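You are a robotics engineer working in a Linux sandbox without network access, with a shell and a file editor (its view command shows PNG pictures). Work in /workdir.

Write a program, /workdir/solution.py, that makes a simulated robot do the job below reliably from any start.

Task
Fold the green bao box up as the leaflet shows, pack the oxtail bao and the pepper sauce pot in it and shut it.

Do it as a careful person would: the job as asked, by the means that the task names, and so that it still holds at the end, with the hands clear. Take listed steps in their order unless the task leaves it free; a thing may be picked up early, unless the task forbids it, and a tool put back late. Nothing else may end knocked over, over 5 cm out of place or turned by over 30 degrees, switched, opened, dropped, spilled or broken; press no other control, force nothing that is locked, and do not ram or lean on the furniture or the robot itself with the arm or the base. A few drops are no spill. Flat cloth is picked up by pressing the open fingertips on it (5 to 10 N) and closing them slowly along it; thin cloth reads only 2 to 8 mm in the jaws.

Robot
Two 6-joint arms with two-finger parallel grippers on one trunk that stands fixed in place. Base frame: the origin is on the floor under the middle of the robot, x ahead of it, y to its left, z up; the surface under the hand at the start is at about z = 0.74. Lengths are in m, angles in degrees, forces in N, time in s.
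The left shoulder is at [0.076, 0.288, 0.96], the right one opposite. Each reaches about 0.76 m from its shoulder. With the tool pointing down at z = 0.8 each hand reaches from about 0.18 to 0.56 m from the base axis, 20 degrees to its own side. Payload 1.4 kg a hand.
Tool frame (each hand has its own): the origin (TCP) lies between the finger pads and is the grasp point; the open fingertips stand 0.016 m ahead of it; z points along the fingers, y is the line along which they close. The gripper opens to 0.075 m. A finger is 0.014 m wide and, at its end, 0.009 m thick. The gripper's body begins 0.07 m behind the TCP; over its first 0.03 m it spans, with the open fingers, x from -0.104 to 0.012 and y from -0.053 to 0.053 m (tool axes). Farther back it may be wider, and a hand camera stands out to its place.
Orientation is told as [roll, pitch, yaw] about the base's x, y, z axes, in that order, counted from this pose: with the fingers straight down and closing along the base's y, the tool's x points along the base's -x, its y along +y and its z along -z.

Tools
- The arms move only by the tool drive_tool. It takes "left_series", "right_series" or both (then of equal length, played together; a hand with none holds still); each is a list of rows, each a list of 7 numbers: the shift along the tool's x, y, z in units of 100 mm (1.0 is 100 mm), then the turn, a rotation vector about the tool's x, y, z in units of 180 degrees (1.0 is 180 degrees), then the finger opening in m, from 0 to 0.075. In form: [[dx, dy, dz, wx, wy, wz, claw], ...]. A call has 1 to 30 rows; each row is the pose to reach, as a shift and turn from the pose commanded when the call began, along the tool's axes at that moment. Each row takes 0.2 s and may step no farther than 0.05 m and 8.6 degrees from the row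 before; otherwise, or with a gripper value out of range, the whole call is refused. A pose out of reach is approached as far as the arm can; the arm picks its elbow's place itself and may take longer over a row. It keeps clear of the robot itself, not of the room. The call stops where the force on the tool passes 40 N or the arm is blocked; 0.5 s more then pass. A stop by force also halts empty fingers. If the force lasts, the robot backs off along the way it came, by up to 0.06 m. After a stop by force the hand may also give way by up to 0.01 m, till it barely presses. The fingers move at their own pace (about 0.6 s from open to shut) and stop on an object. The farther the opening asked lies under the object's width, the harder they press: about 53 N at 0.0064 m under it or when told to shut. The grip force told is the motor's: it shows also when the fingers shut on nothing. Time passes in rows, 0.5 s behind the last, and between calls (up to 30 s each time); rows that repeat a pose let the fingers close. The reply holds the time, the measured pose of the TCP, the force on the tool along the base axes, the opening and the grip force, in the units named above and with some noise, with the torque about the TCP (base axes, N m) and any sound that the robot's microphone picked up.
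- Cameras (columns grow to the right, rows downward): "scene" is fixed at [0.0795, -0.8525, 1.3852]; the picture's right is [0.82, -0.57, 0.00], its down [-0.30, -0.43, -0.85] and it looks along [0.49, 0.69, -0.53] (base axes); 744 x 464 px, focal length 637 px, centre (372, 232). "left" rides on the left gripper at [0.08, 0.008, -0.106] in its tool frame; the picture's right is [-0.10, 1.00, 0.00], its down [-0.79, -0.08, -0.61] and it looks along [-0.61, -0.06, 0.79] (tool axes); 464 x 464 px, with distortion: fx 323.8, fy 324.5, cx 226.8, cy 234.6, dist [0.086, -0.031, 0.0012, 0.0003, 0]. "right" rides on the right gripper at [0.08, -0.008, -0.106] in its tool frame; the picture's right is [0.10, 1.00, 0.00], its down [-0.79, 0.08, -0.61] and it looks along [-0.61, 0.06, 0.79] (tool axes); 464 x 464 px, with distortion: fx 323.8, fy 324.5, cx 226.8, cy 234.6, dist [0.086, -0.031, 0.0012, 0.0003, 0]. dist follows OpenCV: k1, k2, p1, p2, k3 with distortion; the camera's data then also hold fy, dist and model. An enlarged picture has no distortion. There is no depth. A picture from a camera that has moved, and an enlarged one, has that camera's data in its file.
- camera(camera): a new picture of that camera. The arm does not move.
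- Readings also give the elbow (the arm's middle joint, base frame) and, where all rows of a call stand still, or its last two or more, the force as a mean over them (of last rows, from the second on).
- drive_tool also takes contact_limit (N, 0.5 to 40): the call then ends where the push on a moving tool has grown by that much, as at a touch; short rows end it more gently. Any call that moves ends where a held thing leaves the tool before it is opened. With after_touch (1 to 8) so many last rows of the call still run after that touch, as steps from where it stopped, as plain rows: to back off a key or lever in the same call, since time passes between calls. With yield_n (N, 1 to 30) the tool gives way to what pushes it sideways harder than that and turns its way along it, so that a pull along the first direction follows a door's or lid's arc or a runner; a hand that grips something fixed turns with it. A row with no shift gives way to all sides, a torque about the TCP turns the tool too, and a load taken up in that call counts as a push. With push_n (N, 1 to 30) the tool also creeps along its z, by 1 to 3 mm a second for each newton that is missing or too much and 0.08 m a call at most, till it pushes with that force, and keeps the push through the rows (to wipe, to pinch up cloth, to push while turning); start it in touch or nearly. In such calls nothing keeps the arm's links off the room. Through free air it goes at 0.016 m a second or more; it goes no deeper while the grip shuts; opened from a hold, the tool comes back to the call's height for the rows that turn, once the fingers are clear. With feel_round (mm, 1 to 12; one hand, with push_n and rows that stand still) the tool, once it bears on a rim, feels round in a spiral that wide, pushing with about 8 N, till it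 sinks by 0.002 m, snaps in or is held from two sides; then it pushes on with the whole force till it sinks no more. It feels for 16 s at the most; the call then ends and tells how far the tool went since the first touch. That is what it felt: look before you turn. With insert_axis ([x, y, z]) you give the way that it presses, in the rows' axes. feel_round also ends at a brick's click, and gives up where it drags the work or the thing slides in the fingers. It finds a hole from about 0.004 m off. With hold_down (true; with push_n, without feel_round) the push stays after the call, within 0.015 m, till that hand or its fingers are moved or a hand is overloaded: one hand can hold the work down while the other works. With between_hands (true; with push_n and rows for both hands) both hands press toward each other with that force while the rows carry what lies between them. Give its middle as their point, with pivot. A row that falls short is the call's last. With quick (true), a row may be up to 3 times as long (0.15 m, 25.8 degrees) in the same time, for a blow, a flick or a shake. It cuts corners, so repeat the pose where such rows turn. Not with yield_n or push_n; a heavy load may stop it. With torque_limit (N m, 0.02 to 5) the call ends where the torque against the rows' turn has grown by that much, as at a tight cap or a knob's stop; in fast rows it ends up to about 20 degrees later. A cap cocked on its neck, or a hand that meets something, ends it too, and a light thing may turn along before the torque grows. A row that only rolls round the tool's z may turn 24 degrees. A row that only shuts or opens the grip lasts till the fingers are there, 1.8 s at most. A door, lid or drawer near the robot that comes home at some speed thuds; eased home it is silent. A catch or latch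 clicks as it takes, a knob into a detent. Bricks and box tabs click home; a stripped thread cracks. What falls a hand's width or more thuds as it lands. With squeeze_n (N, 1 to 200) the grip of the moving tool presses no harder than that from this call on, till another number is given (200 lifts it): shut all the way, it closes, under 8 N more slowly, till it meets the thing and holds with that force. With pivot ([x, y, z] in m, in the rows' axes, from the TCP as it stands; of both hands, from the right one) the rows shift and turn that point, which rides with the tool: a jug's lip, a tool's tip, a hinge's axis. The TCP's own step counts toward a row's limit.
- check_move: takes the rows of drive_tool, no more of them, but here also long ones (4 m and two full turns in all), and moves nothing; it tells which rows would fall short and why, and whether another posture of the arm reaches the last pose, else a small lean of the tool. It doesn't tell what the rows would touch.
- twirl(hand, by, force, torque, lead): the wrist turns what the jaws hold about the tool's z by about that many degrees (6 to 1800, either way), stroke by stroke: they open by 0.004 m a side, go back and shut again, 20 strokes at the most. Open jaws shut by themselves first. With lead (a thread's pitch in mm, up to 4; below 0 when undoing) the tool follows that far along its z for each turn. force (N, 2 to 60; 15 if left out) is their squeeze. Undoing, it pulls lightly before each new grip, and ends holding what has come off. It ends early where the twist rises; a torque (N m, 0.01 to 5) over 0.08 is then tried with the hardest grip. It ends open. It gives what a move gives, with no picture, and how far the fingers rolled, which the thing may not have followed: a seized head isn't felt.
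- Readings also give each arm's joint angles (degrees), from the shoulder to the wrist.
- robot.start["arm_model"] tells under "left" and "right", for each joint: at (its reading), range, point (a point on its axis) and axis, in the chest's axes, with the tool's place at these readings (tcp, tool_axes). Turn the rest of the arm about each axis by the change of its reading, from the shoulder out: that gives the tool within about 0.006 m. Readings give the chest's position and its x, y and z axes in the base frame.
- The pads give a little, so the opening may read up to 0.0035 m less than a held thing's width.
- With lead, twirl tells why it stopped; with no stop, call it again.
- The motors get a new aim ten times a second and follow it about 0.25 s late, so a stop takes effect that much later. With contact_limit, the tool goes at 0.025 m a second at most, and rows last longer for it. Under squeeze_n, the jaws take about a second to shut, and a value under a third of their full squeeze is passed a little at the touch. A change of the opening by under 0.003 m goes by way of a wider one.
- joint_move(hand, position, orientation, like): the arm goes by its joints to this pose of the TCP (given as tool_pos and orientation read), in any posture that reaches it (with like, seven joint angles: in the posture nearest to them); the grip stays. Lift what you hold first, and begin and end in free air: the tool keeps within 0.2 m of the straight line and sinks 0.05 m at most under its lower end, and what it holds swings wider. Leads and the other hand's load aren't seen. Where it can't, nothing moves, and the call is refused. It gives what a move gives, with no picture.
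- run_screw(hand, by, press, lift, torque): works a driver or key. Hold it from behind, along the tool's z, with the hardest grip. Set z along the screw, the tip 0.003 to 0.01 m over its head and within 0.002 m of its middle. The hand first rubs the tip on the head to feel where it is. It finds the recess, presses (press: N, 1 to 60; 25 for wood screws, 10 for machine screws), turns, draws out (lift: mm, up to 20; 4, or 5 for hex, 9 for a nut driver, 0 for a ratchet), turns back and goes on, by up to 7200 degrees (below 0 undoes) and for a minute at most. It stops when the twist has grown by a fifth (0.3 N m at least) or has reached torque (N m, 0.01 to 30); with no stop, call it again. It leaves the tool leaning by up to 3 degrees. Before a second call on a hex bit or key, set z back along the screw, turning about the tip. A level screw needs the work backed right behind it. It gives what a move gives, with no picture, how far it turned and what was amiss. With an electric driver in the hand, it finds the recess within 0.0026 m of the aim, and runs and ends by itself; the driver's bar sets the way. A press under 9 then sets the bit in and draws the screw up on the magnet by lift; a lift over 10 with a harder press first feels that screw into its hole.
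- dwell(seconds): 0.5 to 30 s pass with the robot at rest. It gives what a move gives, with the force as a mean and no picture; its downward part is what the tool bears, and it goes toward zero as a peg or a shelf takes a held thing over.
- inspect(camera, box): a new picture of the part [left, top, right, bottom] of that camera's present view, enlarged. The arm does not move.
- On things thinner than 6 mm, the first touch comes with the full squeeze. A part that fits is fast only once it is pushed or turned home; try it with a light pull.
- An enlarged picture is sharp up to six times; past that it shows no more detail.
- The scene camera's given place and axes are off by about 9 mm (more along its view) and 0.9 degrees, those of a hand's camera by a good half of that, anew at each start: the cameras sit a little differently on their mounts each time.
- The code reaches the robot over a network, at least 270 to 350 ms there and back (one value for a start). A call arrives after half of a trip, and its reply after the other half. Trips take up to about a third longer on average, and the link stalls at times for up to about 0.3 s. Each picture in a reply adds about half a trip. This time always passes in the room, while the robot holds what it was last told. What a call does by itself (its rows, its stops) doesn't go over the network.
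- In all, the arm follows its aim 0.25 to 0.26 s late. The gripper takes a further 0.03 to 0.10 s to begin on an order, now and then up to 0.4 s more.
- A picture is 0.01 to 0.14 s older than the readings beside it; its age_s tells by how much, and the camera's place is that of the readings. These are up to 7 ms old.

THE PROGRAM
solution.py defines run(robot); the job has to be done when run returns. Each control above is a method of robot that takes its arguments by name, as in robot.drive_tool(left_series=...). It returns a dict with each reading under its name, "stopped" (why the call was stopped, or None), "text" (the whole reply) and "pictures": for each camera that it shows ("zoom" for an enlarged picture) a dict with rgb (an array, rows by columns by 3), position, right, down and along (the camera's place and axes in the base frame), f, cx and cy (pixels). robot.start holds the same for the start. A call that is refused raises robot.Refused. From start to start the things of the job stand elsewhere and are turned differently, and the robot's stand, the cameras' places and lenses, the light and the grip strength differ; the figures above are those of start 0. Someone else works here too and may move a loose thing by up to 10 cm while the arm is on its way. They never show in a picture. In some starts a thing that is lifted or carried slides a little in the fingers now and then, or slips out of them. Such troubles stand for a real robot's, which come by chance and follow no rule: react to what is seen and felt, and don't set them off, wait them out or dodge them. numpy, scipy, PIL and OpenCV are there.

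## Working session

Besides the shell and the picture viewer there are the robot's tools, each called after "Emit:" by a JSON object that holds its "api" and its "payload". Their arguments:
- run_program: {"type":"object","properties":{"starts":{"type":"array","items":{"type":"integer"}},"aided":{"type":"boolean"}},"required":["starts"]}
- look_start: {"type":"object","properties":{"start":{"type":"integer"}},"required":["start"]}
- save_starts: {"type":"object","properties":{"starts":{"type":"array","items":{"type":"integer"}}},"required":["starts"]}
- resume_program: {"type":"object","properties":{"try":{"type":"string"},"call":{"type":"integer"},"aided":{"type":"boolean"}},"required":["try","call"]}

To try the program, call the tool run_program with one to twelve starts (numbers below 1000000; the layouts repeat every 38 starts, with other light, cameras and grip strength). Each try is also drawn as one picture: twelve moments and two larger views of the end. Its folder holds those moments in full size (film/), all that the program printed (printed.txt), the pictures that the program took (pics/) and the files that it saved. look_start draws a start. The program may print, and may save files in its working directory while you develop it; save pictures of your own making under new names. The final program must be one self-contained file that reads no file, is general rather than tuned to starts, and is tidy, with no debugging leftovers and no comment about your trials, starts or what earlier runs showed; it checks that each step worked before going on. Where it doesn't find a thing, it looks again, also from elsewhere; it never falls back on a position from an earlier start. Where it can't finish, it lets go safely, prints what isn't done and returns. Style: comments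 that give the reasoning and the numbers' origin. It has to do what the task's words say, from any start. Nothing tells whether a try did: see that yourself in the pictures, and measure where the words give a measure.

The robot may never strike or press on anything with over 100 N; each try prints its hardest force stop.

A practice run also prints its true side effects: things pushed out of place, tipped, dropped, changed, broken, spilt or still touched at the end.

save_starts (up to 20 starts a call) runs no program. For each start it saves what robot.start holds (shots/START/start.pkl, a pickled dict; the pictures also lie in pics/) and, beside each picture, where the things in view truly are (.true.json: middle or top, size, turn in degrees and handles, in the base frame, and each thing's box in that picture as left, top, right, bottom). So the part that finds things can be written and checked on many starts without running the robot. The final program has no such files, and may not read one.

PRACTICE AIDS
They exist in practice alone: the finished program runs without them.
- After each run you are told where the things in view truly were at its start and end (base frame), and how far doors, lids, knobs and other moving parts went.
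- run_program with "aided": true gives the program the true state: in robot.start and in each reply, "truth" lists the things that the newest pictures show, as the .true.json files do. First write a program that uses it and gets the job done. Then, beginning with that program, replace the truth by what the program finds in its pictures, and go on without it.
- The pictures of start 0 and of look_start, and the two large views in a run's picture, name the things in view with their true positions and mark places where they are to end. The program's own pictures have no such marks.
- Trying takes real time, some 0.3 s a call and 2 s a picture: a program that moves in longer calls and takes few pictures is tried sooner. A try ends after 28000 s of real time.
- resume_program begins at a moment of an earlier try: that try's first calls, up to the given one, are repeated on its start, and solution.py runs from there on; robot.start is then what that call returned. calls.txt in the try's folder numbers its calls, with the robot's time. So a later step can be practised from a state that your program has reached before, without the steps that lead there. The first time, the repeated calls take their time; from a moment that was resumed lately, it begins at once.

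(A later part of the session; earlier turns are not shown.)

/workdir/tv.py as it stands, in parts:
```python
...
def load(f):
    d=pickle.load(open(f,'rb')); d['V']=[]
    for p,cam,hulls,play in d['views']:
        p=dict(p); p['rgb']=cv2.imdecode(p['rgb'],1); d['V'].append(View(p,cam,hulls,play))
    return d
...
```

Emit:
{"api": "run_program", "payload": {"starts": [25,26,63,64,101,102,58,59,62,65,66,67], "aided": true}}

```text
start 25: the program ran to its end; ended at 95 s after 47 calls; force stops 0; side effects: none; picture: runs/089_start25/film.png
truly, at the start (base frame, m): green bao box middle [0.318, 0.065, 0.741], turned -58.0 degrees; oxtail bao middle [0.454, 0.369, 0.761], turned -151.0 degrees; green bao box inside top [0.321, 0.067, 0.742], turned -58.0 degrees; pepper sauce pot middle [0.271, -0.425, 0.756], turned 126.0 degrees; green bao box left back ear middle [0.332, 0.208, 0.741], turned to 0.0 degrees (shut 90.0, open 0.0); green bao box back wall middle [0.394, 0.113, 0.741], turned to -0.0 degrees (shut 90.0, open 0.0); green bao box left lid wing middle [0.412, 0.252, 0.741], turned to 0.0 degrees (shut 90.0, open 0.0); green bao box left outer wall middle [0.252, 0.17, 0.741], turned to -0.0 degrees (shut 90.0, open 0.0); green bao box lid middle [0.468, 0.16, 0.741], turned to -0.0 degrees (shut 90.0, open 0.0); green bao box left wall top middle [0.232, 0.201, 0.741], turned to 0.0 degrees (shut 90.0, open 0.0); green bao box left inner wall middle [0.214, 0.23, 0.741], turned to 0.0 degrees (shut 90.0, open 0.0); green bao box right back ear middle [0.453, 0.016, 0.741], turned to 0.0 degrees (shut 90.0, open 0.0); green bao box front wall middle [0.243, 0.017, 0.741], turned to 0.0 degrees (shut 90.0, open 0.0);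 green bao box tuck flap middle [0.54, 0.206, 0.741], turned to -0.0 degrees (shut 90.0, open 0.0); green bao box right lid wing middle [0.527, 0.069, 0.741], turned to 0.0 degrees (shut 90.0, open 0.0); green bao box right outer wall middle [0.384, -0.04, 0.741], turned to -0.0 degrees (shut 90.0, open 0.0)
truly, at the end (base frame, m): green bao box middle [0.318, 0.065, 0.741], turned -58.0 degrees; oxtail bao middle [0.454, 0.369, 0.761], turned -151.0 degrees; green bao box inside top [0.321, 0.067, 0.742], turned -58.0 degrees; pepper sauce pot middle [0.271, -0.425, 0.756], turned 126.0 degrees; green bao box left lid wing middle [0.412, 0.252, 0.741], turned to 0.0 degrees (shut 90.0, open 0.0); green bao box left back ear middle [0.332, 0.208, 0.741], turned to 0.0 degrees (shut 90.0, open 0.0); green bao box lid middle [0.468, 0.16, 0.741], turned to -0.0 degrees (shut 90.0, open 0.0); green bao box back wall middle [0.394, 0.113, 0.741], turned to -0.0 degrees (shut 90.0, open 0.0); green bao box right inner wall middle [0.422, -0.1, 0.741], turned to 0.0 degrees (shut 90.0, open 0.0); green bao box left outer wall middle [0.252, 0.17, 0.741], turned to -0.0 degrees (shut 90.0, open 0.0); green bao box left wall top middle [0.232, 0.201, 0.741], turned to 0.0 degrees (shut 90.0, open 0.0); green bao box right wall top middle [0.404, -0.07, 0.741], turned to 0.0 degrees (shut 90.0, open 0.0); green bao box left inner wall middle [0.214, 0.23, 0.741], turned to 0.0 degrees (shut 90.0, open 0.0); green bao box tuck flap middle [0.54, 0.206, 0.741], turned to -0.0 degrees (shut 90.0, open 0.0); green bao box right front ear middle [0.304, -0.078, 0.741], turned to -0.0 degrees (shut 90.0, open 0.0); green bao box right outer wall middle [0.384, -0.04, 0.741],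 turned to -0.0 degrees (shut 90.0, open 0.0)
truly, parts that move: green bao box left back ear turns from 90 (shut) to 0 (open) degrees: 0 at the start, 0 to 0 on the way, 0 at the end; green bao box back wall turns from 90 (shut) to 0 (open) degrees: -0 at the start, -0 to -0 on the way, -0 at the end; green bao box left lid wing turns from 90 (shut) to 0 (open) degrees: 0 at the start, 0 to 0 on the way, 0 at the end; green bao box left outer wall turns from 90 (shut) to 0 (open) degrees: -0 at the start, -0 to -0 on the way, -0 at the end; green bao box lid turns from 90 (shut) to 0 (open) degrees: -0 at the start, -0 to -0 on the way, -0 at the end; green bao box left wall top turns from 90 (shut) to 0 (open) degrees: 0 at the start, 0 to 0 on the way, 0 at the end; green bao box left inner wall turns from 90 (shut) to 0 (open) degrees: 0 at the start, 0 to 0 on the way, 0 at the end; green bao box right back ear turns from 90 (shut) to 0 (open) degrees: 0 at the start, 0 to 0 on the way, 0 at the end

start 26: the program ran to its end; ended at 64 s after 34 calls; force stops 0; side effects: none; picture: runs/089_start26/film.png
truly, at the start (base frame, m): green bao box middle [0.445, 0.106, 0.741], turned -157.0 degrees; oxtail bao middle [0.354, 0.318, 0.761], turned 109.0 degrees; green bao box inside top [0.446, 0.102, 0.742], turned -157.0 degrees; pepper sauce pot middle [0.497, -0.302, 0.756], turned 168.0 degrees; green bao box right front ear middle [0.306, 0.143, 0.741], turned to -0.0 degrees (shut 90.0, open 0.0); green bao box front wall middle [0.41, 0.188, 0.741], turned to 0.0 degrees (shut 90.0, open 0.0); green bao box right outer wall middle [0.33, 0.058, 0.741], turned to -0.0 degrees (shut 90.0, open 0.0); green bao box left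 front ear middle [0.515, 0.231, 0.741], turned to -0.0 degrees (shut 90.0, open 0.0); green bao box right wall top middle [0.297, 0.044, 0.741], turned to 0.0 degrees (shut 90.0, open 0.0); green bao box right inner wall middle [0.264, 0.03, 0.741], turned to 0.0 degrees (shut 90.0, open 0.0); square curry jar middle [0.505, -0.72, 0.79], turned -98.0 degrees; green bao box left outer wall middle [0.559, 0.154, 0.741], turned to -0.0 degrees (shut 90.0, open 0.0); green bao box right back ear middle [0.374, -0.019, 0.741], turned to 0.0 degrees (shut 90.0, open 0.0); green bao box back wall middle [0.479, 0.023, 0.741], turned to -0.0 degrees (shut 90.0, open 0.0); square allspice jar middle [0.595, -0.67, 0.79], turned -82.0 degrees; green bao box left wall top middle [0.592, 0.168, 0.741], turned to 0.0 degrees (shut 90.0, open 0.0)
truly, at the end (base frame, m): green bao box middle [0.445, 0.106, 0.741], turned -157.0 degrees; oxtail bao middle [0.354, 0.318, 0.761], turned 109.0 degrees; green bao box inside top [0.446, 0.102, 0.742], turned -157.0 degrees; pepper sauce pot middle [0.497, -0.302, 0.756], turned 168.0 degrees; square curry jar middle [0.505, -0.72, 0.79], turned -98.0 degrees
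truly, parts that move: green bao box right front ear turns from 90 (shut) to 0 (open) degrees: -0 at the start, -0 to -0 on the way, -0 at the end; green bao box front wall turns from 90 (shut) to 0 (open) degrees: 0 at the start, 0 to 0 on the way, 0 at the end; green bao box right outer wall turns from 90 (shut) to 0 (open) degrees: -0 at the start, -0 to -0 on the way, -0 at the end; green bao box left front ear turns from 90 (shut) to 0 (open) degrees: -0 at the start, -0 to -0 on the way, -0 at the end; green bao box right wall top turns from 90 (shut) to 0 (open) degrees: 0 at the start, 0 to 0 on the way, 0 at the end; green bao box right inner wall turns from 90 (shut) to 0 (open) degrees: 0 at the start, 0 to 0 on the way, 0 at the end; green bao box left outer wall turns from 90 (shut) to 0 (open) degrees: -0 at the start, -0 to -0 on the way, -0 at the end; green bao box right back ear turns from 90 (shut) to 0 (open) degrees: 0 at the start, 0 to 0 on the way, 0 at the end

start 63: the program ran to its end; ended at 77 s after 44 calls; force stops 0; side effects: none; picture: runs/089_start63/film.png
truly, at the start (base frame, m): green bao box middle [0.318, 0.065, 0.741], turned -58.0 degrees; oxtail bao middle [0.454, 0.369, 0.761], turned -151.0 degrees; green bao box inside top [0.321, 0.067, 0.742], turned -58.0 degrees; pepper sauce pot middle [0.271, -0.425, 0.756], turned 126.0 degrees; leaflet middle [0.631, -0.352, 0.873], turned -75.0 degrees; square allspice jar middle [0.495, -0.77, 0.79], turned -82.0 degrees; square curry jar middle [0.405, -0.82, 0.79], turned -98.0 degrees; green bao box left lid wing middle [0.412, 0.252, 0.741], turned to 0.0 degrees (shut 90.0, open 0.0); green bao box left inner wall middle [0.214, 0.23,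 0.741], turned to 0.0 degrees (shut 90.0, open 0.0); green bao box left back ear middle [0.332, 0.208, 0.741], turned to 0.0 degrees (shut 90.0, open 0.0); green bao box left wall top middle [0.232, 0.201, 0.741], turned to 0.0 degrees (shut 90.0, open 0.0); green bao box left outer wall middle [0.252, 0.17, 0.741], turned to -0.0 degrees (shut 90.0, open 0.0); green bao box right inner wall middle [0.422, -0.1, 0.741], turned to 0.0 degrees (shut 90.0, open 0.0)
truly, at the end (base frame, m): green bao box middle [0.318, 0.065, 0.741], turned -58.0 degrees; oxtail bao middle [0.454, 0.369, 0.761], turned -151.0 degrees; green bao box inside top [0.321, 0.067, 0.742], turned -58.0 degrees; pepper sauce pot middle [0.271, -0.425, 0.756], turned 126.0 degrees; green bao box left inner wall middle [0.214, 0.23, 0.741], turned to 0.0 degrees (shut 90.0, open 0.0); green bao box left wall top middle [0.232, 0.201, 0.741], turned to 0.0 degrees (shut 90.0, open 0.0); square curry jar middle [0.405, -0.82, 0.79], turned -98.0 degrees; green bao box left outer wall middle [0.252, 0.17, 0.741], turned to -0.0 degrees (shut 90.0, open 0.0); green bao box left back ear middle [0.332, 0.208, 0.741], turned to 0.0 degrees (shut 90.0, open 0.0); square allspice jar middle [0.495, -0.77, 0.79], turned -82.0 degrees; green bao box left lid wing middle [0.412, 0.252, 0.741], turned to 0.0 degrees (shut 90.0, open 0.0)
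truly, parts that move: green bao box left lid wing turns from 90 (shut) to 0 (open) degrees: 0 at the start, 0 to 0 on the way, 0 at the end; green bao box left inner wall turns from 90 (shut) to 0 (open) degrees: 0 at the start, 0 to 0 on the way, 0 at the end; green bao box left back ear turns from 90 (shut) to 0 (open) degrees: 0 at the start, 0 to 0 on the way, 0 at the end; green bao box left wall top turns from 90 (shut) to 0 (open) degrees: 0 at the start, 0 to 0 on the way, 0 at the end; green bao box left outer wall turns from 90 (shut) to 0 (open) degrees: -0 at the start, -0 to -0 on the way, -0 at the end; green bao box right inner wall turns from 90 (shut) to 0 (open) degrees: 0 at the start, 0 to 0 on the way, 0 at the end; green bao box front wall turns from 90 (shut) to 0 (open) degrees: 0 at the start, 0 to 0 on the way, 0 at the end; green bao box back wall turns from 90 (shut) to 0 (open) degrees: -0 at the start, -0 to -0 on the way, -0 at the end

start 64: the program ran to its end; ended at 67 s after 38 calls; force stops 0; side effects: none; picture: runs/089_start64/film.png
truly, at the start (base frame, m): green bao box middle [0.445, 0.106, 0.741], turned -157.0 degrees; oxtail bao middle [0.354, 0.318, 0.761], turned 109.0 degrees; green bao box inside top [0.446, 0.102, 0.742], turned -157.0 degrees; pepper sauce pot middle [0.497, -0.302, 0.756], turned 168.0 degrees; green bao box front wall middle [0.41, 0.188, 0.741], turned to 0.0 degrees (shut 90.0, open 0.0); green bao box right front ear middle [0.306, 0.143, 0.741], turned to -0.0 degrees (shut 90.0, open 0.0); green bao box left front ear middle [0.515, 0.231, 0.741], turned to -0.0 degrees (shut 90.0, open 0.0); green bao box right outer wall middle [0.33, 0.058, 0.741], turned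 to -0.0 degrees (shut 90.0, open 0.0); green bao box left outer wall middle [0.559, 0.154, 0.741], turned to -0.0 degrees (shut 90.0, open 0.0); green bao box right wall top middle [0.297, 0.044, 0.741], turned to 0.0 degrees (shut 90.0, open 0.0); green bao box left wall top middle [0.592, 0.168, 0.741], turned to 0.0 degrees (shut 90.0, open 0.0); green bao box back wall middle [0.479, 0.023, 0.741], turned to -0.0 degrees (shut 90.0, open 0.0); green bao box right inner wall middle [0.264, 0.03, 0.741], turned to 0.0 degrees (shut 90.0, open 0.0); green bao box left inner wall middle [0.625, 0.182, 0.741], turned to 0.0 degrees (shut 90.0, open 0.0); green bao box right back ear middle [0.374, -0.019, 0.741], turned to 0.0 degrees (shut 90.0, open 0.0); green bao box left back ear middle [0.583, 0.069, 0.741], turned to 0.0 degrees (shut 90.0, open 0.0)
truly, at the end (base frame, m): green bao box middle [0.445, 0.106, 0.741], turned -157.0 degrees; oxtail bao middle [0.354, 0.318, 0.761], turned 109.0 degrees; green bao box inside top [0.446, 0.102, 0.742], turned -157.0 degrees; pepper sauce pot middle [0.497, -0.302, 0.756], turned 168.0 degrees; square curry jar middle [0.505, -0.72, 0.79], turned -98.0 degrees; green bao box right front ear middle [0.306, 0.143, 0.741], turned to -0.0 degrees (shut 90.0, open 0.0)
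truly, parts that move: green bao box front wall turns from 90 (shut) to 0 (open) degrees: 0 at the start, 0 to 0 on the way, 0 at the end; green bao box right front ear turns from 90 (shut) to 0 (open) degrees: -0 at the start, -0 to -0 on the way, -0 at the end; green bao box left front ear turns from 90 (shut) to 0 (open) degrees: -0 at the start, -0 to -0 on the way, -0 at the end; green bao box right outer wall turns from 90 (shut) to 0 (open) degrees: -0 at the start, -0 to -0 on the way, -0 at the end; green bao box left outer wall turns from 90 (shut) to 0 (open) degrees: -0 at the start, -0 to -0 on the way, -0 at the end; green bao box right wall top turns from 90 (shut) to 0 (open) degrees: 0 at the start, 0 to 0 on the way, 0 at the end; green bao box left wall top turns from 90 (shut) to 0 (open) degrees: 0 at the start, 0 to 0 on the way, 0 at the end; green bao box back wall turns from 90 (shut) to 0 (open) degrees: -0 at the start, -0 to -0 on the way, -0 at the end

start 101: the program ran to its end; ended at 76 s after 44 calls; force stops 0; side effects: none; picture: runs/089_start101/film.png
truly, at the start (base frame, m): green bao box middle [0.318, 0.065, 0.741], turned -58.0 degrees; oxtail bao middle [0.454, 0.369, 0.761], turned -151.0 degrees; green bao box inside top [0.321, 0.067, 0.742], turned -58.0 degrees; pepper sauce pot middle [0.271, -0.425, 0.756], turned 126.0 degrees; green bao box left back ear middle [0.332, 0.208, 0.741], turned to 0.0 degrees (shut 90.0, open 0.0); green bao box back wall middle [0.394, 0.113, 0.741], turned to -0.0 degrees (shut 90.0, open 0.0); green bao box left lid wing middle [0.412, 0.252, 0.741], turned to 0.0 degrees (shut 90.0, open 0.0); green bao box left outer wall middle [0.252, 0.17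, 0.741], turned to -0.0 degrees (shut 90.0, open 0.0); green bao box left wall top middle [0.232, 0.201, 0.741], turned to 0.0 degrees (shut 90.0, open 0.0); green bao box lid middle [0.468, 0.16, 0.741], turned to -0.0 degrees (shut 90.0, open 0.0); green bao box left inner wall middle [0.214, 0.23, 0.741], turned to 0.0 degrees (shut 90.0, open 0.0); green bao box left front ear middle [0.183, 0.114, 0.741], turned to -0.0 degrees (shut 90.0, open 0.0); green bao box tuck flap middle [0.54, 0.206, 0.741], turned to -0.0 degrees (shut 90.0, open 0.0); green bao box front wall middle [0.243, 0.017, 0.741], turned to 0.0 degrees (shut 90.0, open 0.0); green bao box right back ear middle [0.453, 0.016, 0.741], turned to 0.0 degrees (shut 90.0, open 0.0); green bao box right lid wing middle [0.527, 0.069, 0.741], turned to 0.0 degrees (shut 90.0, open 0.0)
truly, at the end (base frame, m): green bao box middle [0.318, 0.065, 0.741], turned -58.0 degrees; oxtail bao middle [0.454, 0.369, 0.761], turned -151.0 degrees; green bao box inside top [0.321, 0.067, 0.742], turned -58.0 degrees; pepper sauce pot middle [0.271, -0.425, 0.756], turned 126.0 degrees; green bao box left inner wall middle [0.214, 0.23, 0.741], turned to 0.0 degrees (shut 90.0, open 0.0); square curry jar middle [0.405, -0.82, 0.79], turned -98.0 degrees; green bao box left wall top middle [0.232, 0.201, 0.741], turned to 0.0 degrees (shut 90.0, open 0.0); square allspice jar middle [0.495, -0.77, 0.79], turned -82.0 degrees; green bao box left back ear middle [0.332, 0.208, 0.741], turned to 0.0 degrees (shut 90.0, open 0.0); green bao box left outer wall middle [0.252, 0.17, 0.741], turned to -0.0 degrees (shut 90.0, open 0.0); green bao box left lid wing middle [0.412, 0.252, 0.741], turned to 0.0 degrees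 (shut 90.0, open 0.0)
truly, parts that move: green bao box left back ear turns from 90 (shut) to 0 (open) degrees: 0 at the start, 0 to 0 on the way, 0 at the end; green bao box back wall turns from 90 (shut) to 0 (open) degrees: -0 at the start, -0 to -0 on the way, -0 at the end; green bao box left lid wing turns from 90 (shut) to 0 (open) degrees: 0 at the start, 0 to 0 on the way, 0 at the end; green bao box left outer wall turns from 90 (shut) to 0 (open) degrees: -0 at the start, -0 to -0 on the way, -0 at the end; green bao box left wall top turns from 90 (shut) to 0 (open) degrees: 0 at the start, 0 to 0 on the way, 0 at the end; green bao box lid turns from 90 (shut) to 0 (open) degrees: -0 at the start, -0 to -0 on the way, -0 at the end; green bao box left inner wall turns from 90 (shut) to 0 (open) degrees: 0 at the start, 0 to 0 on the way, 0 at the end; green bao box left front ear turns from 90 (shut) to 0 (open) degrees: -0 at the start, -0 to -0 on the way, -0 at the end

start 102: the program ran to its end; ended at 63 s after 34 calls; force stops 0; side effects: none; picture: runs/089_start102/film.png
truly, at the start (base frame, m): green bao box middle [0.445, 0.106, 0.741], turned -157.0 degrees; oxtail bao middle [0.354, 0.318, 0.761], turned 109.0 degrees; green bao box inside top [0.446, 0.102, 0.742], turned -157.0 degrees; pepper sauce pot middle [0.497, -0.302, 0.756], turned 168.0 degrees; green bao box right front ear middle [0.306, 0.143, 0.741], turned to -0.0 degrees (shut 90.0, open 0.0); green bao box front wall middle [0.41, 0.188, 0.741], turned to 0.0 degrees (shut 90.0, open 0.0); green bao box right outer wall middle [0.33, 0.058, 0.741], turned to -0.0 degrees (shut 90.0, open 0.0); green bao box left front ear middle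 [0.515, 0.231, 0.741], turned to -0.0 degrees (shut 90.0, open 0.0); green bao box right wall top middle [0.297, 0.044, 0.741], turned to 0.0 degrees (shut 90.0, open 0.0); green bao box right inner wall middle [0.264, 0.03, 0.741], turned to 0.0 degrees (shut 90.0, open 0.0); square curry jar middle [0.505, -0.72, 0.79], turned -98.0 degrees; green bao box left outer wall middle [0.559, 0.154, 0.741], turned to -0.0 degrees (shut 90.0, open 0.0); green bao box right back ear middle [0.374, -0.019, 0.741], turned to 0.0 degrees (shut 90.0, open 0.0); green bao box back wall middle [0.479, 0.023, 0.741], turned to -0.0 degrees (shut 90.0, open 0.0); square allspice jar middle [0.595, -0.67, 0.79], turned -82.0 degrees; green bao box left wall top middle [0.592, 0.168, 0.741], turned to 0.0 degrees (shut 90.0, open 0.0)
truly, at the end (base frame, m): green bao box middle [0.445, 0.106, 0.741], turned -157.0 degrees; oxtail bao middle [0.354, 0.318, 0.761], turned 109.0 degrees; green bao box inside top [0.446, 0.102, 0.742], turned -157.0 degrees; pepper sauce pot middle [0.497, -0.302, 0.756], turned 168.0 degrees; square curry jar middle [0.505, -0.72, 0.79], turned -98.0 degrees
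truly, parts that move: green bao box right front ear turns from 90 (shut) to 0 (open) degrees: -0 at the start, -0 to -0 on the way, -0 at the end; green bao box front wall turns from 90 (shut) to 0 (open) degrees: 0 at the start, 0 to 0 on the way, 0 at the end; green bao box right outer wall turns from 90 (shut) to 0 (open) degrees: -0 at the start, -0 to -0 on the way, -0 at the end; green bao box left front ear turns from 90 (shut) to 0 (open) degrees: -0 at the start, -0 to -0 on the way, -0 at the end; green bao box right wall top turns from 90 (shut) to 0 (open) degrees: 0 at the start, 0 to 0 on the way, 0 at the end; green bao box right inner wall turns from 90 (shut) to 0 (open) degrees: 0 at the start, 0 to 0 on the way, 0 at the end; green bao box left outer wall turns from 90 (shut) to 0 (open) degrees: -0 at the start, -0 to -0 on the way, -0 at the end; green bao box right back ear turns from 90 (shut) to 0 (open) degrees: 0 at the start, 0 to 0 on the way, 0 at the end

start 58: the program ran to its end; ended at 79 s after 44 calls; force stops 0; side effects: none; picture: runs/089_start58/film.png
truly, at the start (base frame, m): green bao box middle [0.303, -0.011, 0.741], turned -58.0 degrees; oxtail bao middle [0.463, 0.335, 0.761], turned -36.0 degrees; green bao box inside top [0.306, -0.009, 0.742], turned -58.0 degrees; pepper sauce pot middle [0.242, -0.326, 0.756], turned 163.0 degrees; green bao box right wall top middle [0.386, -0.147, 0.741], turned to 0.0 degrees (shut 90.0, open 0.0); green bao box right inner wall middle [0.405, -0.178, 0.741], turned to 0.0 degrees (shut 90.0, open 0.0); green bao box right outer wall middle [0.368, -0.117, 0.741], turned to -0.0 degrees (shut 90.0, open 0.0); green bao box right front ear middle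 [0.287, -0.153, 0.741], turned to -0.0 degrees (shut 90.0, open 0.0); green bao box right back ear middle [0.437, -0.061, 0.741], turned to 0.0 degrees (shut 90.0, open 0.0); green bao box front wall middle [0.227, -0.057, 0.741], turned to 0.0 degrees (shut 90.0, open 0.0); green bao box back wall middle [0.379, 0.036, 0.741], turned to -0.0 degrees (shut 90.0, open 0.0); green bao box right lid wing middle [0.511, -0.009, 0.741], turned to 0.0 degrees (shut 90.0, open 0.0); leaflet middle [0.658, -0.256, 0.873], turned -81.0 degrees; green bao box lid middle [0.454, 0.082, 0.741], turned to -0.0 degrees (shut 90.0, open 0.0); green bao box left front ear middle [0.168, 0.04, 0.741], turned to -0.0 degrees (shut 90.0, open 0.0); green bao box left outer wall middle [0.237, 0.095, 0.741], turned to -0.0 degrees (shut 90.0, open 0.0)
truly, at the end (base frame, m): green bao box middle [0.303, -0.011, 0.741], turned -58.0 degrees; oxtail bao middle [0.463, 0.335, 0.761], turned -36.0 degrees; green bao box inside top [0.306, -0.009, 0.742], turned -58.0 degrees; pepper sauce pot middle [0.242, -0.326, 0.756], turned 163.0 degrees; green bao box left inner wall middle [0.2, 0.156, 0.741], turned to 0.0 degrees (shut 90.0, open 0.0)
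truly, parts that move: green bao box right wall top turns from 90 (shut) to 0 (open) degrees: 0 at the start, 0 to 0 on the way, 0 at the end; green bao box right inner wall turns from 90 (shut) to 0 (open) degrees: 0 at the start, 0 to 0 on the way, 0 at the end; green bao box right outer wall turns from 90 (shut) to 0 (open) degrees: -0 at the start, -0 to -0 on the way, -0 at the end; green bao box right front ear turns from 90 (shut) to 0 (open) degrees: -0 at the start, -0 to -0 on the way, -0 at the end; green bao box right back ear turns from 90 (shut) to 0 (open) degrees: 0 at the start, 0 to 0 on the way, 0 at the end; green bao box front wall turns from 90 (shut) to 0 (open) degrees: 0 at the start, 0 to 0 on the way, 0 at the end; green bao box back wall turns from 90 (shut) to 0 (open) degrees: -0 at the start, -0 to -0 on the way, -0 at the end; green bao box right lid wing turns from 90 (shut) to 0 (open) degrees: 0 at the start, 0 to 0 on the way, 0 at the end

start 59: the program ran to its end; ended at 97 s after 48 calls; force stops 0; side effects: none; picture: runs/089_start59/film.png
truly, at the start (base frame, m): green bao box middle [0.36, 0.265, 0.741], turned -121.0 degrees; oxtail bao middle [0.291, 0.527, 0.761], turned -71.0 degrees; green bao box inside top [0.364, 0.263, 0.742], turned -121.0 degrees; pepper sauce pot middle [0.253, -0.108, 0.756], turned 48.0 degrees; green bao box right inner wall middle [0.259, 0.097, 0.741], turned to 0.0 degrees (shut 90.0, open 0.0); green bao box right wall top middle [0.277, 0.128, 0.741], turned to 0.0 degrees (shut 90.0, open 0.0); green bao box right outer wall middle [0.296, 0.158, 0.741], turned to -0.0 degrees (shut 90.0, open 0.0); green bao box right back ear middle [0.377, 0.122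, 0.741], turned to 0.0 degrees (shut 90.0, open 0.0); green bao box right front ear middle [0.226, 0.213, 0.741], turned to -0.0 degrees (shut 90.0, open 0.0); green bao box right lid wing middle [0.457, 0.08, 0.741], turned to 0.0 degrees (shut 90.0, open 0.0); green bao box front wall middle [0.284, 0.311, 0.741], turned to 0.0 degrees (shut 90.0, open 0.0); green bao box left front ear middle [0.344, 0.407, 0.741], turned to -0.0 degrees (shut 90.0, open 0.0); green bao box left outer wall middle [0.425, 0.371, 0.741], turned to -0.0 degrees (shut 90.0, open 0.0); green bao box back wall middle [0.437, 0.219, 0.741], turned to -0.0 degrees (shut 90.0, open 0.0); green bao box left wall top middle [0.443, 0.402, 0.741], turned to 0.0 degrees (shut 90.0, open 0.0); green bao box left inner wall middle [0.461, 0.432, 0.741], turned to 0.0 degrees (shut 90.0, open 0.0)
truly, at the end (base frame, m): green bao box middle [0.36, 0.265, 0.741], turned -121.0 degrees; oxtail bao middle [0.291, 0.527, 0.761], turned -71.0 degrees; green bao box inside top [0.364, 0.263, 0.742], turned -121.0 degrees; pepper sauce pot middle [0.253, -0.108, 0.756], turned 48.0 degrees; green bao box back wall middle [0.437, 0.219, 0.741], turned to -0.0 degrees (shut 90.0, open 0.0); green bao box right back ear middle [0.377, 0.122, 0.741], turned to 0.0 degrees (shut 90.0, open 0.0); green bao box right outer wall middle [0.296, 0.158, 0.741], turned to -0.0 degrees (shut 90.0, open 0.0); green bao box lid middle [0.513, 0.173, 0.741], turned to -0.0 degrees (shut 90.0, open 0.0); green bao box front wall middle [0.284, 0.311, 0.741], turned to 0.0 degrees (shut 90.0, open 0.0); green bao box left back ear middle [0.494, 0.316, 0.741], turned to 0.0 degrees (shut 90.0, open 0.0); green bao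 box left outer wall middle [0.425, 0.371, 0.741], turned to -0.0 degrees (shut 90.0, open 0.0); green bao box right wall top middle [0.277, 0.128, 0.741], turned to 0.0 degrees (shut 90.0, open 0.0); green bao box right lid wing middle [0.457, 0.08, 0.741], turned to 0.0 degrees (shut 90.0, open 0.0); green bao box right front ear middle [0.226, 0.213, 0.741], turned to -0.0 degrees (shut 90.0, open 0.0); leaflet middle [0.612, -0.202, 0.873], turned -75.0 degrees; green bao box left wall top middle [0.443, 0.402, 0.741], turned to 0.0 degrees (shut 90.0, open 0.0)
truly, parts that move: green bao box right inner wall turns from 90 (shut) to 0 (open) degrees: 0 at the start, 0 to 0 on the way, 0 at the end; green bao box right wall top turns from 90 (shut) to 0 (open) degrees: 0 at the start, 0 to 0 on the way, 0 at the end; green bao box right outer wall turns from 90 (shut) to 0 (open) degrees: -0 at the start, -0 to -0 on the way, -0 at the end; green bao box right back ear turns from 90 (shut) to 0 (open) degrees: 0 at the start, 0 to 0 on the way, 0 at the end; green bao box right front ear turns from 90 (shut) to 0 (open) degrees: -0 at the start, -0 to -0 on the way, -0 at the end; green bao box right lid wing turns from 90 (shut) to 0 (open) degrees: 0 at the start, 0 to 0 on the way, 0 at the end; green bao box front wall turns from 90 (shut) to 0 (open) degrees: 0 at the start, 0 to 0 on the way, 0 at the end; green bao box left front ear turns from 90 (shut) to 0 (open) degrees: -0 at the start, -0 to -0 on the way, -0 at the end

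start 62: the program ran to its end; ended at 64 s after 36 calls; force stops 0; side effects: none; picture: runs/089_start62/film.png
truly, at the start (base frame, m): green bao box middle [0.453, 0.179, 0.741], turned 42.0 degrees; oxtail bao middle [0.559, 0.559, 0.761], turned -86.0 degrees; green bao box inside top [0.45, 0.182, 0.742], turned 42.0 degrees; pepper sauce pot middle [0.602, -0.181, 0.756], turned -25.0 degrees; green bao box tuck flap middle [0.277, 0.374, 0.741], turned to -0.0 degrees (shut 90.0, open 0.0); square curry jar middle [0.505, -0.67, 0.79], turned -98.0 degrees; square allspice jar middle [0.595, -0.62, 0.79], turned -82.0 degrees; green bao box lid middle [0.334, 0.311, 0.741], turned to -0.0 degrees (shut 90.0, open 0.0); green bao box right lid wing middle [0.413, 0.384, 0.741], turned to 0.0 degrees (shut 90.0, open 0.0); green bao box left lid wing middle [0.253, 0.24, 0.741], turned to 0.0 degrees (shut 90.0, open 0.0); green bao box back wall middle [0.393, 0.245, 0.741], turned to -0.0 degrees (shut 90.0, open 0.0); green bao box right back ear middle [0.478, 0.32, 0.741], turned to 0.0 degrees (shut 90.0, open 0.0); green bao box left back ear middle [0.31, 0.168, 0.741], turned to 0.0 degrees (shut 90.0, open 0.0)
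truly, at the end (base frame, m): green bao box middle [0.453, 0.179, 0.741], turned 42.0 degrees; oxtail bao middle [0.559, 0.559, 0.761], turned -86.0 degrees; green bao box inside top [0.45, 0.182, 0.742], turned 42.0 degrees; pepper sauce pot middle [0.602, -0.181, 0.756], turned -25.0 degrees; green bao box tuck flap middle [0.277, 0.374, 0.741], turned to -0.0 degrees (shut 90.0, open 0.0); green bao box lid middle [0.334, 0.311, 0.741], turned to -0.0 degrees (shut 90.0, open 0.0); green bao box right lid wing middle [0.413, 0.384, 0.741], turned to 0.0 degrees (shut 90.0, open 0.0); green bao box left lid wing middle [0.253, 0.24, 0.741], turned to 0.0 degrees (shut 90.0, open 0.0); square curry jar middle [0.505, -0.67, 0.79], turned -98.0 degrees; green bao box back wall middle [0.393, 0.245, 0.741], turned to -0.0 degrees (shut 90.0, open 0.0); green bao box right back ear middle [0.478, 0.32, 0.741], turned to 0.0 degrees (shut 90.0, open 0.0); green bao box left back ear middle [0.31, 0.168, 0.741], turned to 0.0 degrees (shut 90.0, open 0.0)
truly, parts that move: green bao box tuck flap turns from 90 (shut) to 0 (open) degrees: -0 at the start, -0 to -0 on the way, -0 at the end; green bao box lid turns from 90 (shut) to 0 (open) degrees: -0 at the start, -0 to -0 on the way, -0 at the end; green bao box right lid wing turns from 90 (shut) to 0 (open) degrees: 0 at the start, 0 to 0 on the way, 0 at the end; green bao box left lid wing turns from 90 (shut) to 0 (open) degrees: 0 at the start, 0 to 0 on the way, 0 at the end; green bao box back wall turns from 90 (shut) to 0 (open) degrees: -0 at the start, -0 to -0 on the way, -0 at the end; green bao box right back ear turns from 90 (shut) to 0 (open) degrees: 0 at the start, 0 to 0 on the way, 0 at the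 end; green bao box left back ear turns from 90 (shut) to 0 (open) degrees: 0 at the start, 0 to 0 on the way, 0 at the end; green bao box left outer wall turns from 90 (shut) to 0 (open) degrees: -0 at the start, -0 to -0 on the way, -0 at the end

start 65: the program ran to its end; ended at 73 s after 42 calls; force stops 0; side effects: none; picture: runs/089_start65/film.png
truly, at the start (base frame, m): green bao box middle [0.443, 0.026, 0.741], turned -81.0 degrees; oxtail bao middle [0.538, 0.282, 0.761], turned 60.0 degrees; green bao box inside top [0.447, 0.027, 0.742], turned -81.0 degrees; pepper sauce pot middle [0.461, -0.237, 0.756], turned -40.0 degrees; square curry jar middle [0.505, -0.72, 0.79], turned -98.0 degrees; square allspice jar middle [0.595, -0.67, 0.79], turned -82.0 degrees; green bao box left inner wall middle [0.413, 0.219, 0.741], turned to 0.0 degrees (shut 90.0, open 0.0); green bao box right inner wall middle [0.473, -0.167, 0.741], turned to 0.0 degrees (shut 90.0, open 0.0); green bao box left wall top middle [0.418, 0.185, 0.741], turned to 0.0 degrees (shut 90.0, open 0.0); green bao box right wall top middle [0.467, -0.132, 0.741], turned to 0.0 degrees (shut 90.0, open 0.0)
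truly, at the end (base frame, m): green bao box middle [0.443, 0.026, 0.741], turned -81.0 degrees; oxtail bao middle [0.538, 0.282, 0.761], turned 60.0 degrees; green bao box inside top [0.447, 0.027, 0.742], turned -81.0 degrees; pepper sauce pot middle [0.461, -0.237, 0.756], turned -40.0 degrees; square curry jar middle [0.505, -0.72, 0.79], turned -98.0 degrees
truly, parts that move: green bao box left inner wall turns from 90 (shut) to 0 (open) degrees: 0 at the start, 0 to 0 on the way, 0 at the end; green bao box right inner wall turns from 90 (shut) to 0 (open) degrees: 0 at the start, 0 to 0 on the way, 0 at the end; green bao box left wall top turns from 90 (shut) to 0 (open) degrees: 0 at the start, 0 to 0 on the way, 0 at the end; green bao box right wall top turns from 90 (shut) to 0 (open) degrees: 0 at the start, 0 to 0 on the way, 0 at the end; green bao box left front ear turns from 90 (shut) to 0 (open) degrees: -0 at the start, -0 to -0 on the way, -0 at the end; green bao box front wall turns from 90 (shut) to 0 (open) degrees: 0 at the start, 0 to 0 on the way, 0 at the end; green bao box left outer wall turns from 90 (shut) to 0 (open) degrees: -0 at the start, -0 to -0 on the way, -0 at the end; green bao box right front ear turns from 90 (shut) to 0 (open) degrees: -0 at the start, -0 to -0 on the way, -0 at the end

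start 66: the program ran to its end; ended at 70 s after 38 calls; force stops 0; side effects: none; picture: runs/089_start66/film.png
truly, at the start (base frame, m): green bao box middle [0.425, 0.058, 0.741], turned -128.0 degrees; oxtail bao middle [0.373, 0.312, 0.761], turned 102.0 degrees; green bao box inside top [0.428, 0.056, 0.742], turned -128.0 degrees; pepper sauce pot middle [0.492, -0.395, 0.756], turned 155.0 degrees; green bao box right inner wall middle [0.304, -0.096, 0.741], turned to 0.0 degrees (shut 90.0, open 0.0); green bao box front wall middle [0.355, 0.113, 0.741], turned to 0.0 degrees (shut 90.0, open 0.0); green bao box right wall top middle [0.326, -0.068, 0.741], turned to 0.0 degrees (shut 90.0, open 0.0); green bao box right outer wall middle [0.348, -0.04, 0.741], turned to -0.0 degrees (shut 90.0, open 0.0); green bao box right front ear middle [0.286, 0.023, 0.741], turned to -0.0 degrees (shut 90.0, open 0.0); green bao box right back ear middle [0.424, -0.085, 0.741], turned to 0.0 degrees (shut 90.0, open 0.0); green bao box left front ear middle [0.425, 0.201, 0.741], turned to -0.0 degrees (shut 90.0, open 0.0); green bao box right lid wing middle [0.499, -0.137, 0.741], turned to 0.0 degrees (shut 90.0, open 0.0); green bao box left outer wall middle [0.502, 0.156, 0.741], turned to -0.0 degrees (shut 90.0, open 0.0); green bao box left wall top middle [0.524, 0.184, 0.741], turned to 0.0 degrees (shut 90.0, open 0.0); green bao box back wall middle [0.495, 0.003, 0.741], turned to -0.0 degrees (shut 90.0, open 0.0); green bao box left inner wall middle [0.545, 0.212, 0.741], turned to 0.0 degrees (shut 90.0, open 0.0)
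truly, at the end (base frame, m): green bao box middle [0.425, 0.058, 0.741], turned -128.0 degrees; oxtail bao middle [0.373, 0.312, 0.761], turned 102.0 degrees; green bao box inside top [0.428, 0.056, 0.742], turned -128.0 degrees; pepper sauce pot middle [0.492, -0.395, 0.756], turned 155.0 degrees
truly, parts that move: green bao box right inner wall turns from 90 (shut) to 0 (open) degrees: 0 at the start, 0 to 0 on the way, 0 at the end; green bao box front wall turns from 90 (shut) to 0 (open) degrees: 0 at the start, 0 to 0 on the way, 0 at the end; green bao box right wall top turns from 90 (shut) to 0 (open) degrees: 0 at the start, 0 to 0 on the way, 0 at the end; green bao box right outer wall turns from 90 (shut) to 0 (open) degrees: -0 at the start, -0 to -0 on the way, -0 at the end; green bao box right front ear turns from 90 (shut) to 0 (open) degrees: -0 at the start, -0 to -0 on the way, -0 at the end; green bao box right back ear turns from 90 (shut) to 0 (open) degrees: 0 at the start, 0 to 0 on the way, 0 at the end; green bao box left front ear turns from 90 (shut) to 0 (open) degrees: -0 at the start, -0 to -0 on the way, -0 at the end; green bao box right lid wing turns from 90 (shut) to 0 (open) degrees: 0 at the start, 0 to 0 on the way, 0 at the end

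start 67: the program ran to its end; ended at 66 s after 36 calls; force stops 0; side effects: none; picture: runs/089_start67/film.png
truly, at the start (base frame, m): green bao box middle [0.48, 0.039, 0.741], turned -59.0 degrees; oxtail bao middle [0.354, 0.344, 0.761], turned -109.0 degrees; green bao box inside top [0.483, 0.041, 0.742], turned -59.0 degrees; pepper sauce pot middle [0.317, -0.142, 0.756], turned 87.0 degrees; green bao box front wall middle [0.403, -0.007, 0.741], turned to 0.0 degrees (shut 90.0, open 0.0); green bao box right front ear middle [0.463, -0.104, 0.741], turned to -0.0 degrees (shut 90.0, open 0.0); green bao box left front ear middle [0.346, 0.09, 0.741], turned to -0.0 degrees (shut 90.0, open 0.0); green bao box left inner wall middle [0.379, 0.206, 0.741], turned to 0.0 degrees (shut 90.0, open 0.0); green bao box left wall top middle [0.397, 0.176, 0.741], turned to 0.0 degrees (shut 90.0, open 0.0); green bao box left outer wall middle [0.415, 0.145, 0.741], turned to -0.0 degrees (shut 90.0, open 0.0); green bao box right outer wall middle [0.544, -0.068, 0.741], turned to -0.0 degrees (shut 90.0, open 0.0); green bao box right wall top middle [0.562, -0.099, 0.741], turned to 0.0 degrees (shut 90.0, open 0.0); green bao box right inner wall middle [0.581, -0.129, 0.741], turned to 0.0 degrees (shut 90.0, open 0.0); green bao box left back ear middle [0.496, 0.181, 0.741], turned to 0.0 degrees (shut 90.0, open 0.0); green bao box back wall middle [0.556, 0.085, 0.741], turned to -0.0 degrees (shut 90.0, open 0.0); green bao box right back ear middle [0.613, -0.013, 0.741], turned to 0.0 degrees (shut 90.0, open 0.0)
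truly, at the end (base frame, m): green bao box middle [0.48, 0.039, 0.741], turned -59.0 degrees; oxtail bao middle [0.354, 0.344, 0.761], turned -109.0 degrees; green bao box inside top [0.483, 0.041, 0.742], turned -59.0 degrees; pepper sauce pot middle [0.317, -0.142, 0.756], turned 87.0 degrees; square curry jar middle [0.505, -0.67, 0.79], turned -98.0 degrees; green bao box left inner wall middle [0.379, 0.206, 0.741], turned to 0.0 degrees (shut 90.0, open 0.0)
truly, parts that move: green bao box front wall turns from 90 (shut) to 0 (open) degrees: 0 at the start, 0 to 0 on the way, 0 at the end; green bao box right front ear turns from 90 (shut) to 0 (open) degrees: -0 at the start, -0 to -0 on the way, -0 at the end; green bao box left front ear turns from 90 (shut) to 0 (open) degrees: -0 at the start, -0 to -0 on the way, -0 at the end; green bao box left inner wall turns from 90 (shut) to 0 (open) degrees: 0 at the start, 0 to 0 on the way, 0 at the end; green bao box left wall top turns from 90 (shut) to 0 (open) degrees: 0 at the start, 0 to 0 on the way, 0 at the end; green bao box left outer wall turns from 90 (shut) to 0 (open) degrees: -0 at the start, -0 to -0 on the way, -0 at the end; green bao box right outer wall turns from 90 (shut) to 0 (open) degrees: -0 at the start, -0 to -0 on the way, -0 at the end; green bao box right wall top turns from 90 (shut) to 0 (open) degrees: 0 at the start, 0 to 0 on the way, 0 at the end
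```

```bash
cd /workdir; for s in 25 26; do echo "=== $s"; grep -v '^#' runs/089_start$s/log.txt | cut -c1-150; done; for s in 63 64 101 102 58 59 62 65 66 67; do echo "=== $s $(python3 -c "import json;print(json.load(open('runs/089_start$s/pics/000_scene.json'))['position'])")"; cut -c1-150 runs/089_start$s/sum.txt | grep -v STAGE; done
```

```text
=== 25
       oxtail bao [0.454, 0.369, 0.761] -151.0 0
       pepper sauce pot [0.271, -0.425, 0.756] 126.0 0
== STAGE survey
==    find_blank (335,110,32.0) 0.721
==    find_blank (335,115,32.0) 0.727
   fit_camera 345 [0.072, 1.396]
   find_blank (290,70,32.0) 0.936
   fit_camera 162 [0.033, 5.231]
   calib n 6 rms 7.866 max 19.023 prior 1.994 nfev 8
   calib n 6 rms 3.501 max 8.568 prior 2.043 nfev 6
== calibrate 1 (327,69,32.9) 0.0
   fit_camera 125 [0.002, 1.363]
   fit_camera 132 [0.005, 1.465]
   fit_camera 114 [0.014, 1.577]
   fit_camera 136 [0.013, 2.207]
   fit_camera 133 [0.006, 1.266]
   fit_camera 183 [0.004, 1.147]
   fit_camera 145 [0.003, 1.262]
   fit_camera 117 [0.009, 1.602]
   fit_camera 90 [0.008, 2.334]
   find_blank (330,85,35.0) 0.816
   fit_camera 177 [0.032, 5.549]
   calib n 6 rms 0.86 max 1.691 prior 1.834 nfev 8
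   calib n 6 rms 0.068 max 0.129 prior 1.963 nfev 6
== calibrate 1 (302,71,31.9) 1.0
   fit_camera 160 [0.004, 0.341]
   fit_camera 45 [0.103, 14.866]
   fit_camera 147 [0.005, 0.972]
   fit_camera 136 [0.007, 0.612]
   fit_camera 142 [0.007, 0.799]
   fit_camera 136 [0.007, 0.434]
   fit_camera 126 [0.003, 0.258]
   fit_camera 106 [0.005, 0.181]
==    find_blank (335,115,32.0) 0.734
   fit_camera 342 [0.072, 1.393]
   calib n 116 rms 6.519 max 24.482 prior 2.118 nfev 8
   calib n 116 rms 9.852 max 39.635 prior 2.155 nfev 6
==    calib med 2.491 over 6: 11 max 39.635 prior 2.155
== calibrate 18 (332,67,30.9) 0.444
== FAILED Failure('second pass') t=80 real=114
==   RETREAT Failure('second pass')
=== 26
       oxtail bao [0.354, 0.318, 0.761] 109.0 0
       pepper sauce pot [0.497, -0.302, 0.756] 168.0 0
== STAGE survey
   find_blank (470,100,-68.0) 0.966
   find_blank (470,100,-68.0) 0.967
   fit_camera 359 [0.039, 1.282]
==    find_blank (455,70,-68.0) 0.761
   fit_camera 184 [0.045, 7.053]
   calib n 6 rms 6.759 max 15.788 prior 2.264 nfev 8
   calib n 6 rms 6.246 max 15.297 prior 2.283 nfev 6
== calibrate 1 (424,104,-67.4) 0.0
   fit_camera 125 [0.012, 2.7]
   fit_camera 114 [0.01, 2.501]
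   fit_camera 41 [0.011, 2.692]
   fit_camera 139 [0.012, 2.868]
   fit_camera 106 [0.007, 2.582]
   fit_camera 135 [0.014, 2.757]
   fit_camera 79 [0.007, 2.674]
   find_blank (425,80,-68.0) 0.92
   fit_camera 272 [0.031, 3.486]
   calib n 6 rms 1.76 max 3.101 prior 1.386 nfev 8
   calib n 6 rms 0.122 max 0.233 prior 1.558 nfev 6
== calibrate 1 (458,100,-68.5) 1.0
   fit_camera 157 [0.004, 0.272]
   fit_camera 131 [0.006, 1.556]
   fit_camera 123 [0.004, 0.95]
   fit_camera 116 [0.004, 0.57]
   fit_camera 120 [0.006, 0.605]
   find_blank (470,100,-68.0) 0.967
   fit_camera 358 [0.039, 1.292]
   calib n 86 rms 4.011 max 10.502 prior 3.631 nfev 8
   calib n 86 rms 2.404 max 7.049 prior 3.742 nfev 6
== calibrate 13 (433,121,-64.4) 0.846
== survey 13 (433,121,-64.4) true (445,106,-67.0) scene fix [0.044, 2.692]
== DONE t=64 real=94 cpu=6
=== 63 [-0.0184, -0.1707, 1.8919]
#5 calibrate 1 (335,68,32.6) 1.0
#26 calibrate 1 (303,63,31.9) 1.0
#44    calib med 1.166 over 6: 2 max 7.751 prior 4.922
#44 calibrate 18 (320,56,29.2) 1.0
#44 survey 18 (320,56,29.2) true (318,65,32.0) scene fix [0.006, 2.389]
#44 DONE t=76 real=114 cpu=7
=== 64 [0.2406, -0.1351, 1.8033]
#5 calibrate 1 (426,106,-67.5) 0.0
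#24 calibrate 1 (454,105,-67.8) 1.0
#38    calib med 1.33 over 6: 2 max 6.823 prior 5.597
#38 calibrate 16 (431,128,-63.9) 0.938
#38 survey 16 (431,128,-63.9) true (445,106,-67.0) scene fix [0.019, 2.915]
#38 DONE t=67 real=95 cpu=7
=== 101 [0.0241, -0.22, 1.8415]
#5 calibrate 1 (324,73,32.6) 0.0
#26 calibrate 1 (305,72,32.3) 1.0
#44    calib med 1.431 over 6: 1 max 6.562 prior 3.716
#44 calibrate 18 (320,61,29.5) 1.0
#44 survey 18 (320,61,29.5) true (318,65,32.0) scene fix [0.018, 3.259]
#44 DONE t=75 real=114 cpu=7
=== 102 [0.0708, -0.2233, 1.7637]
#5    find_blank (460,75,-68.0) 0.8
#5 calibrate 1 (427,108,-67.0) 0.0
#22 calibrate 1 (457,100,-68.5) 1.0
#34 calibrate 13 (437,121,-64.3) 1.0
#34 survey 13 (437,121,-64.3) true (445,106,-67.0) scene fix [0.046, 3.02]
#34 DONE t=63 real=92 cpu=7
=== 58 [0.0471, -1.0451, 1.6709]
#5 calibrate 1 (306,-11,34.5) 1.0
#24 calibrate 1 (301,-10,32.6) 1.0
#44    calib med 0.834 over 6: 0 max 4.235 prior 1.999
#44 calibrate 18 (302,-7,32.1) 1.0
#44 survey 18 (302,-7,32.1) true (303,-11,32.0) scene fix [0.027, 0.882]
#44 DONE t=78 real=107 cpu=6
=== 59 [0.0922, -0.8233, 1.1135]
#2    find_blank (365,370,-24.0) 0.678
#6    find_blank (370,380,-26.0) 0.678
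#8 calibrate 1 (362,260,-31.4) 1.0
#27 calibrate 1 (372,262,-32.3) 1.0
#45    find_blank (370,380,-26.0) 0.678
#45 FAILED Failure('second pass') t=85 real=109
#45   RETREAT Failure('second pass')
=== 62 [0.2314, -0.0222, 1.8616]
#5 calibrate 1 (456,183,132.4) 1.0
#22 calibrate 1 (458,161,131.1) 1.0
#36 calibrate 15 (456,174,131.7) 1.0
#36 survey 15 (456,174,131.7) true (453,179,132.0) scene fix [0.015, 0.453]
#36 DONE t=63 real=90 cpu=6
=== 65 [0.1911, 0.1149, 1.8521]
#5 calibrate 1 (438,32,7.9) 1.0
#24 calibrate 1 (427,36,11.8) 1.0
#42    calib med 1.131 over 6: 0 max 4.518 prior 2.033
#42 calibrate 18 (437,24,7.7) 1.0
#42 survey 18 (437,24,7.7) true (443,26,9.0) scene fix [0.029, 1.117]
#42 DONE t=73 real=106 cpu=6
=== 66 [0.3206, -0.2652, 1.8361]
#5 calibrate 1 (427,58,-38.7) 1.0
#24 calibrate 1 (421,64,-37.6) 1.0
#38 calibrate 15 (423,55,-38.6) 1.0
#38 survey 15 (423,55,-38.6) true (425,58,-38.0) scene fix [0.031, 1.08]
#38 DONE t=69 real=99 cpu=6
=== 67 [0.0868, -0.124, 1.7891]
#5 calibrate 1 (495,35,29.5) 1.0
#22 calibrate 1 (473,40,30.2) 1.0
#36 calibrate 15 (484,26,29.1) 1.0
#36 survey 15 (484,26,29.1) true (480,39,31.0) scene fix [0.015, 2.184]
#36 DONE t=65 real=93 cpu=7
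```

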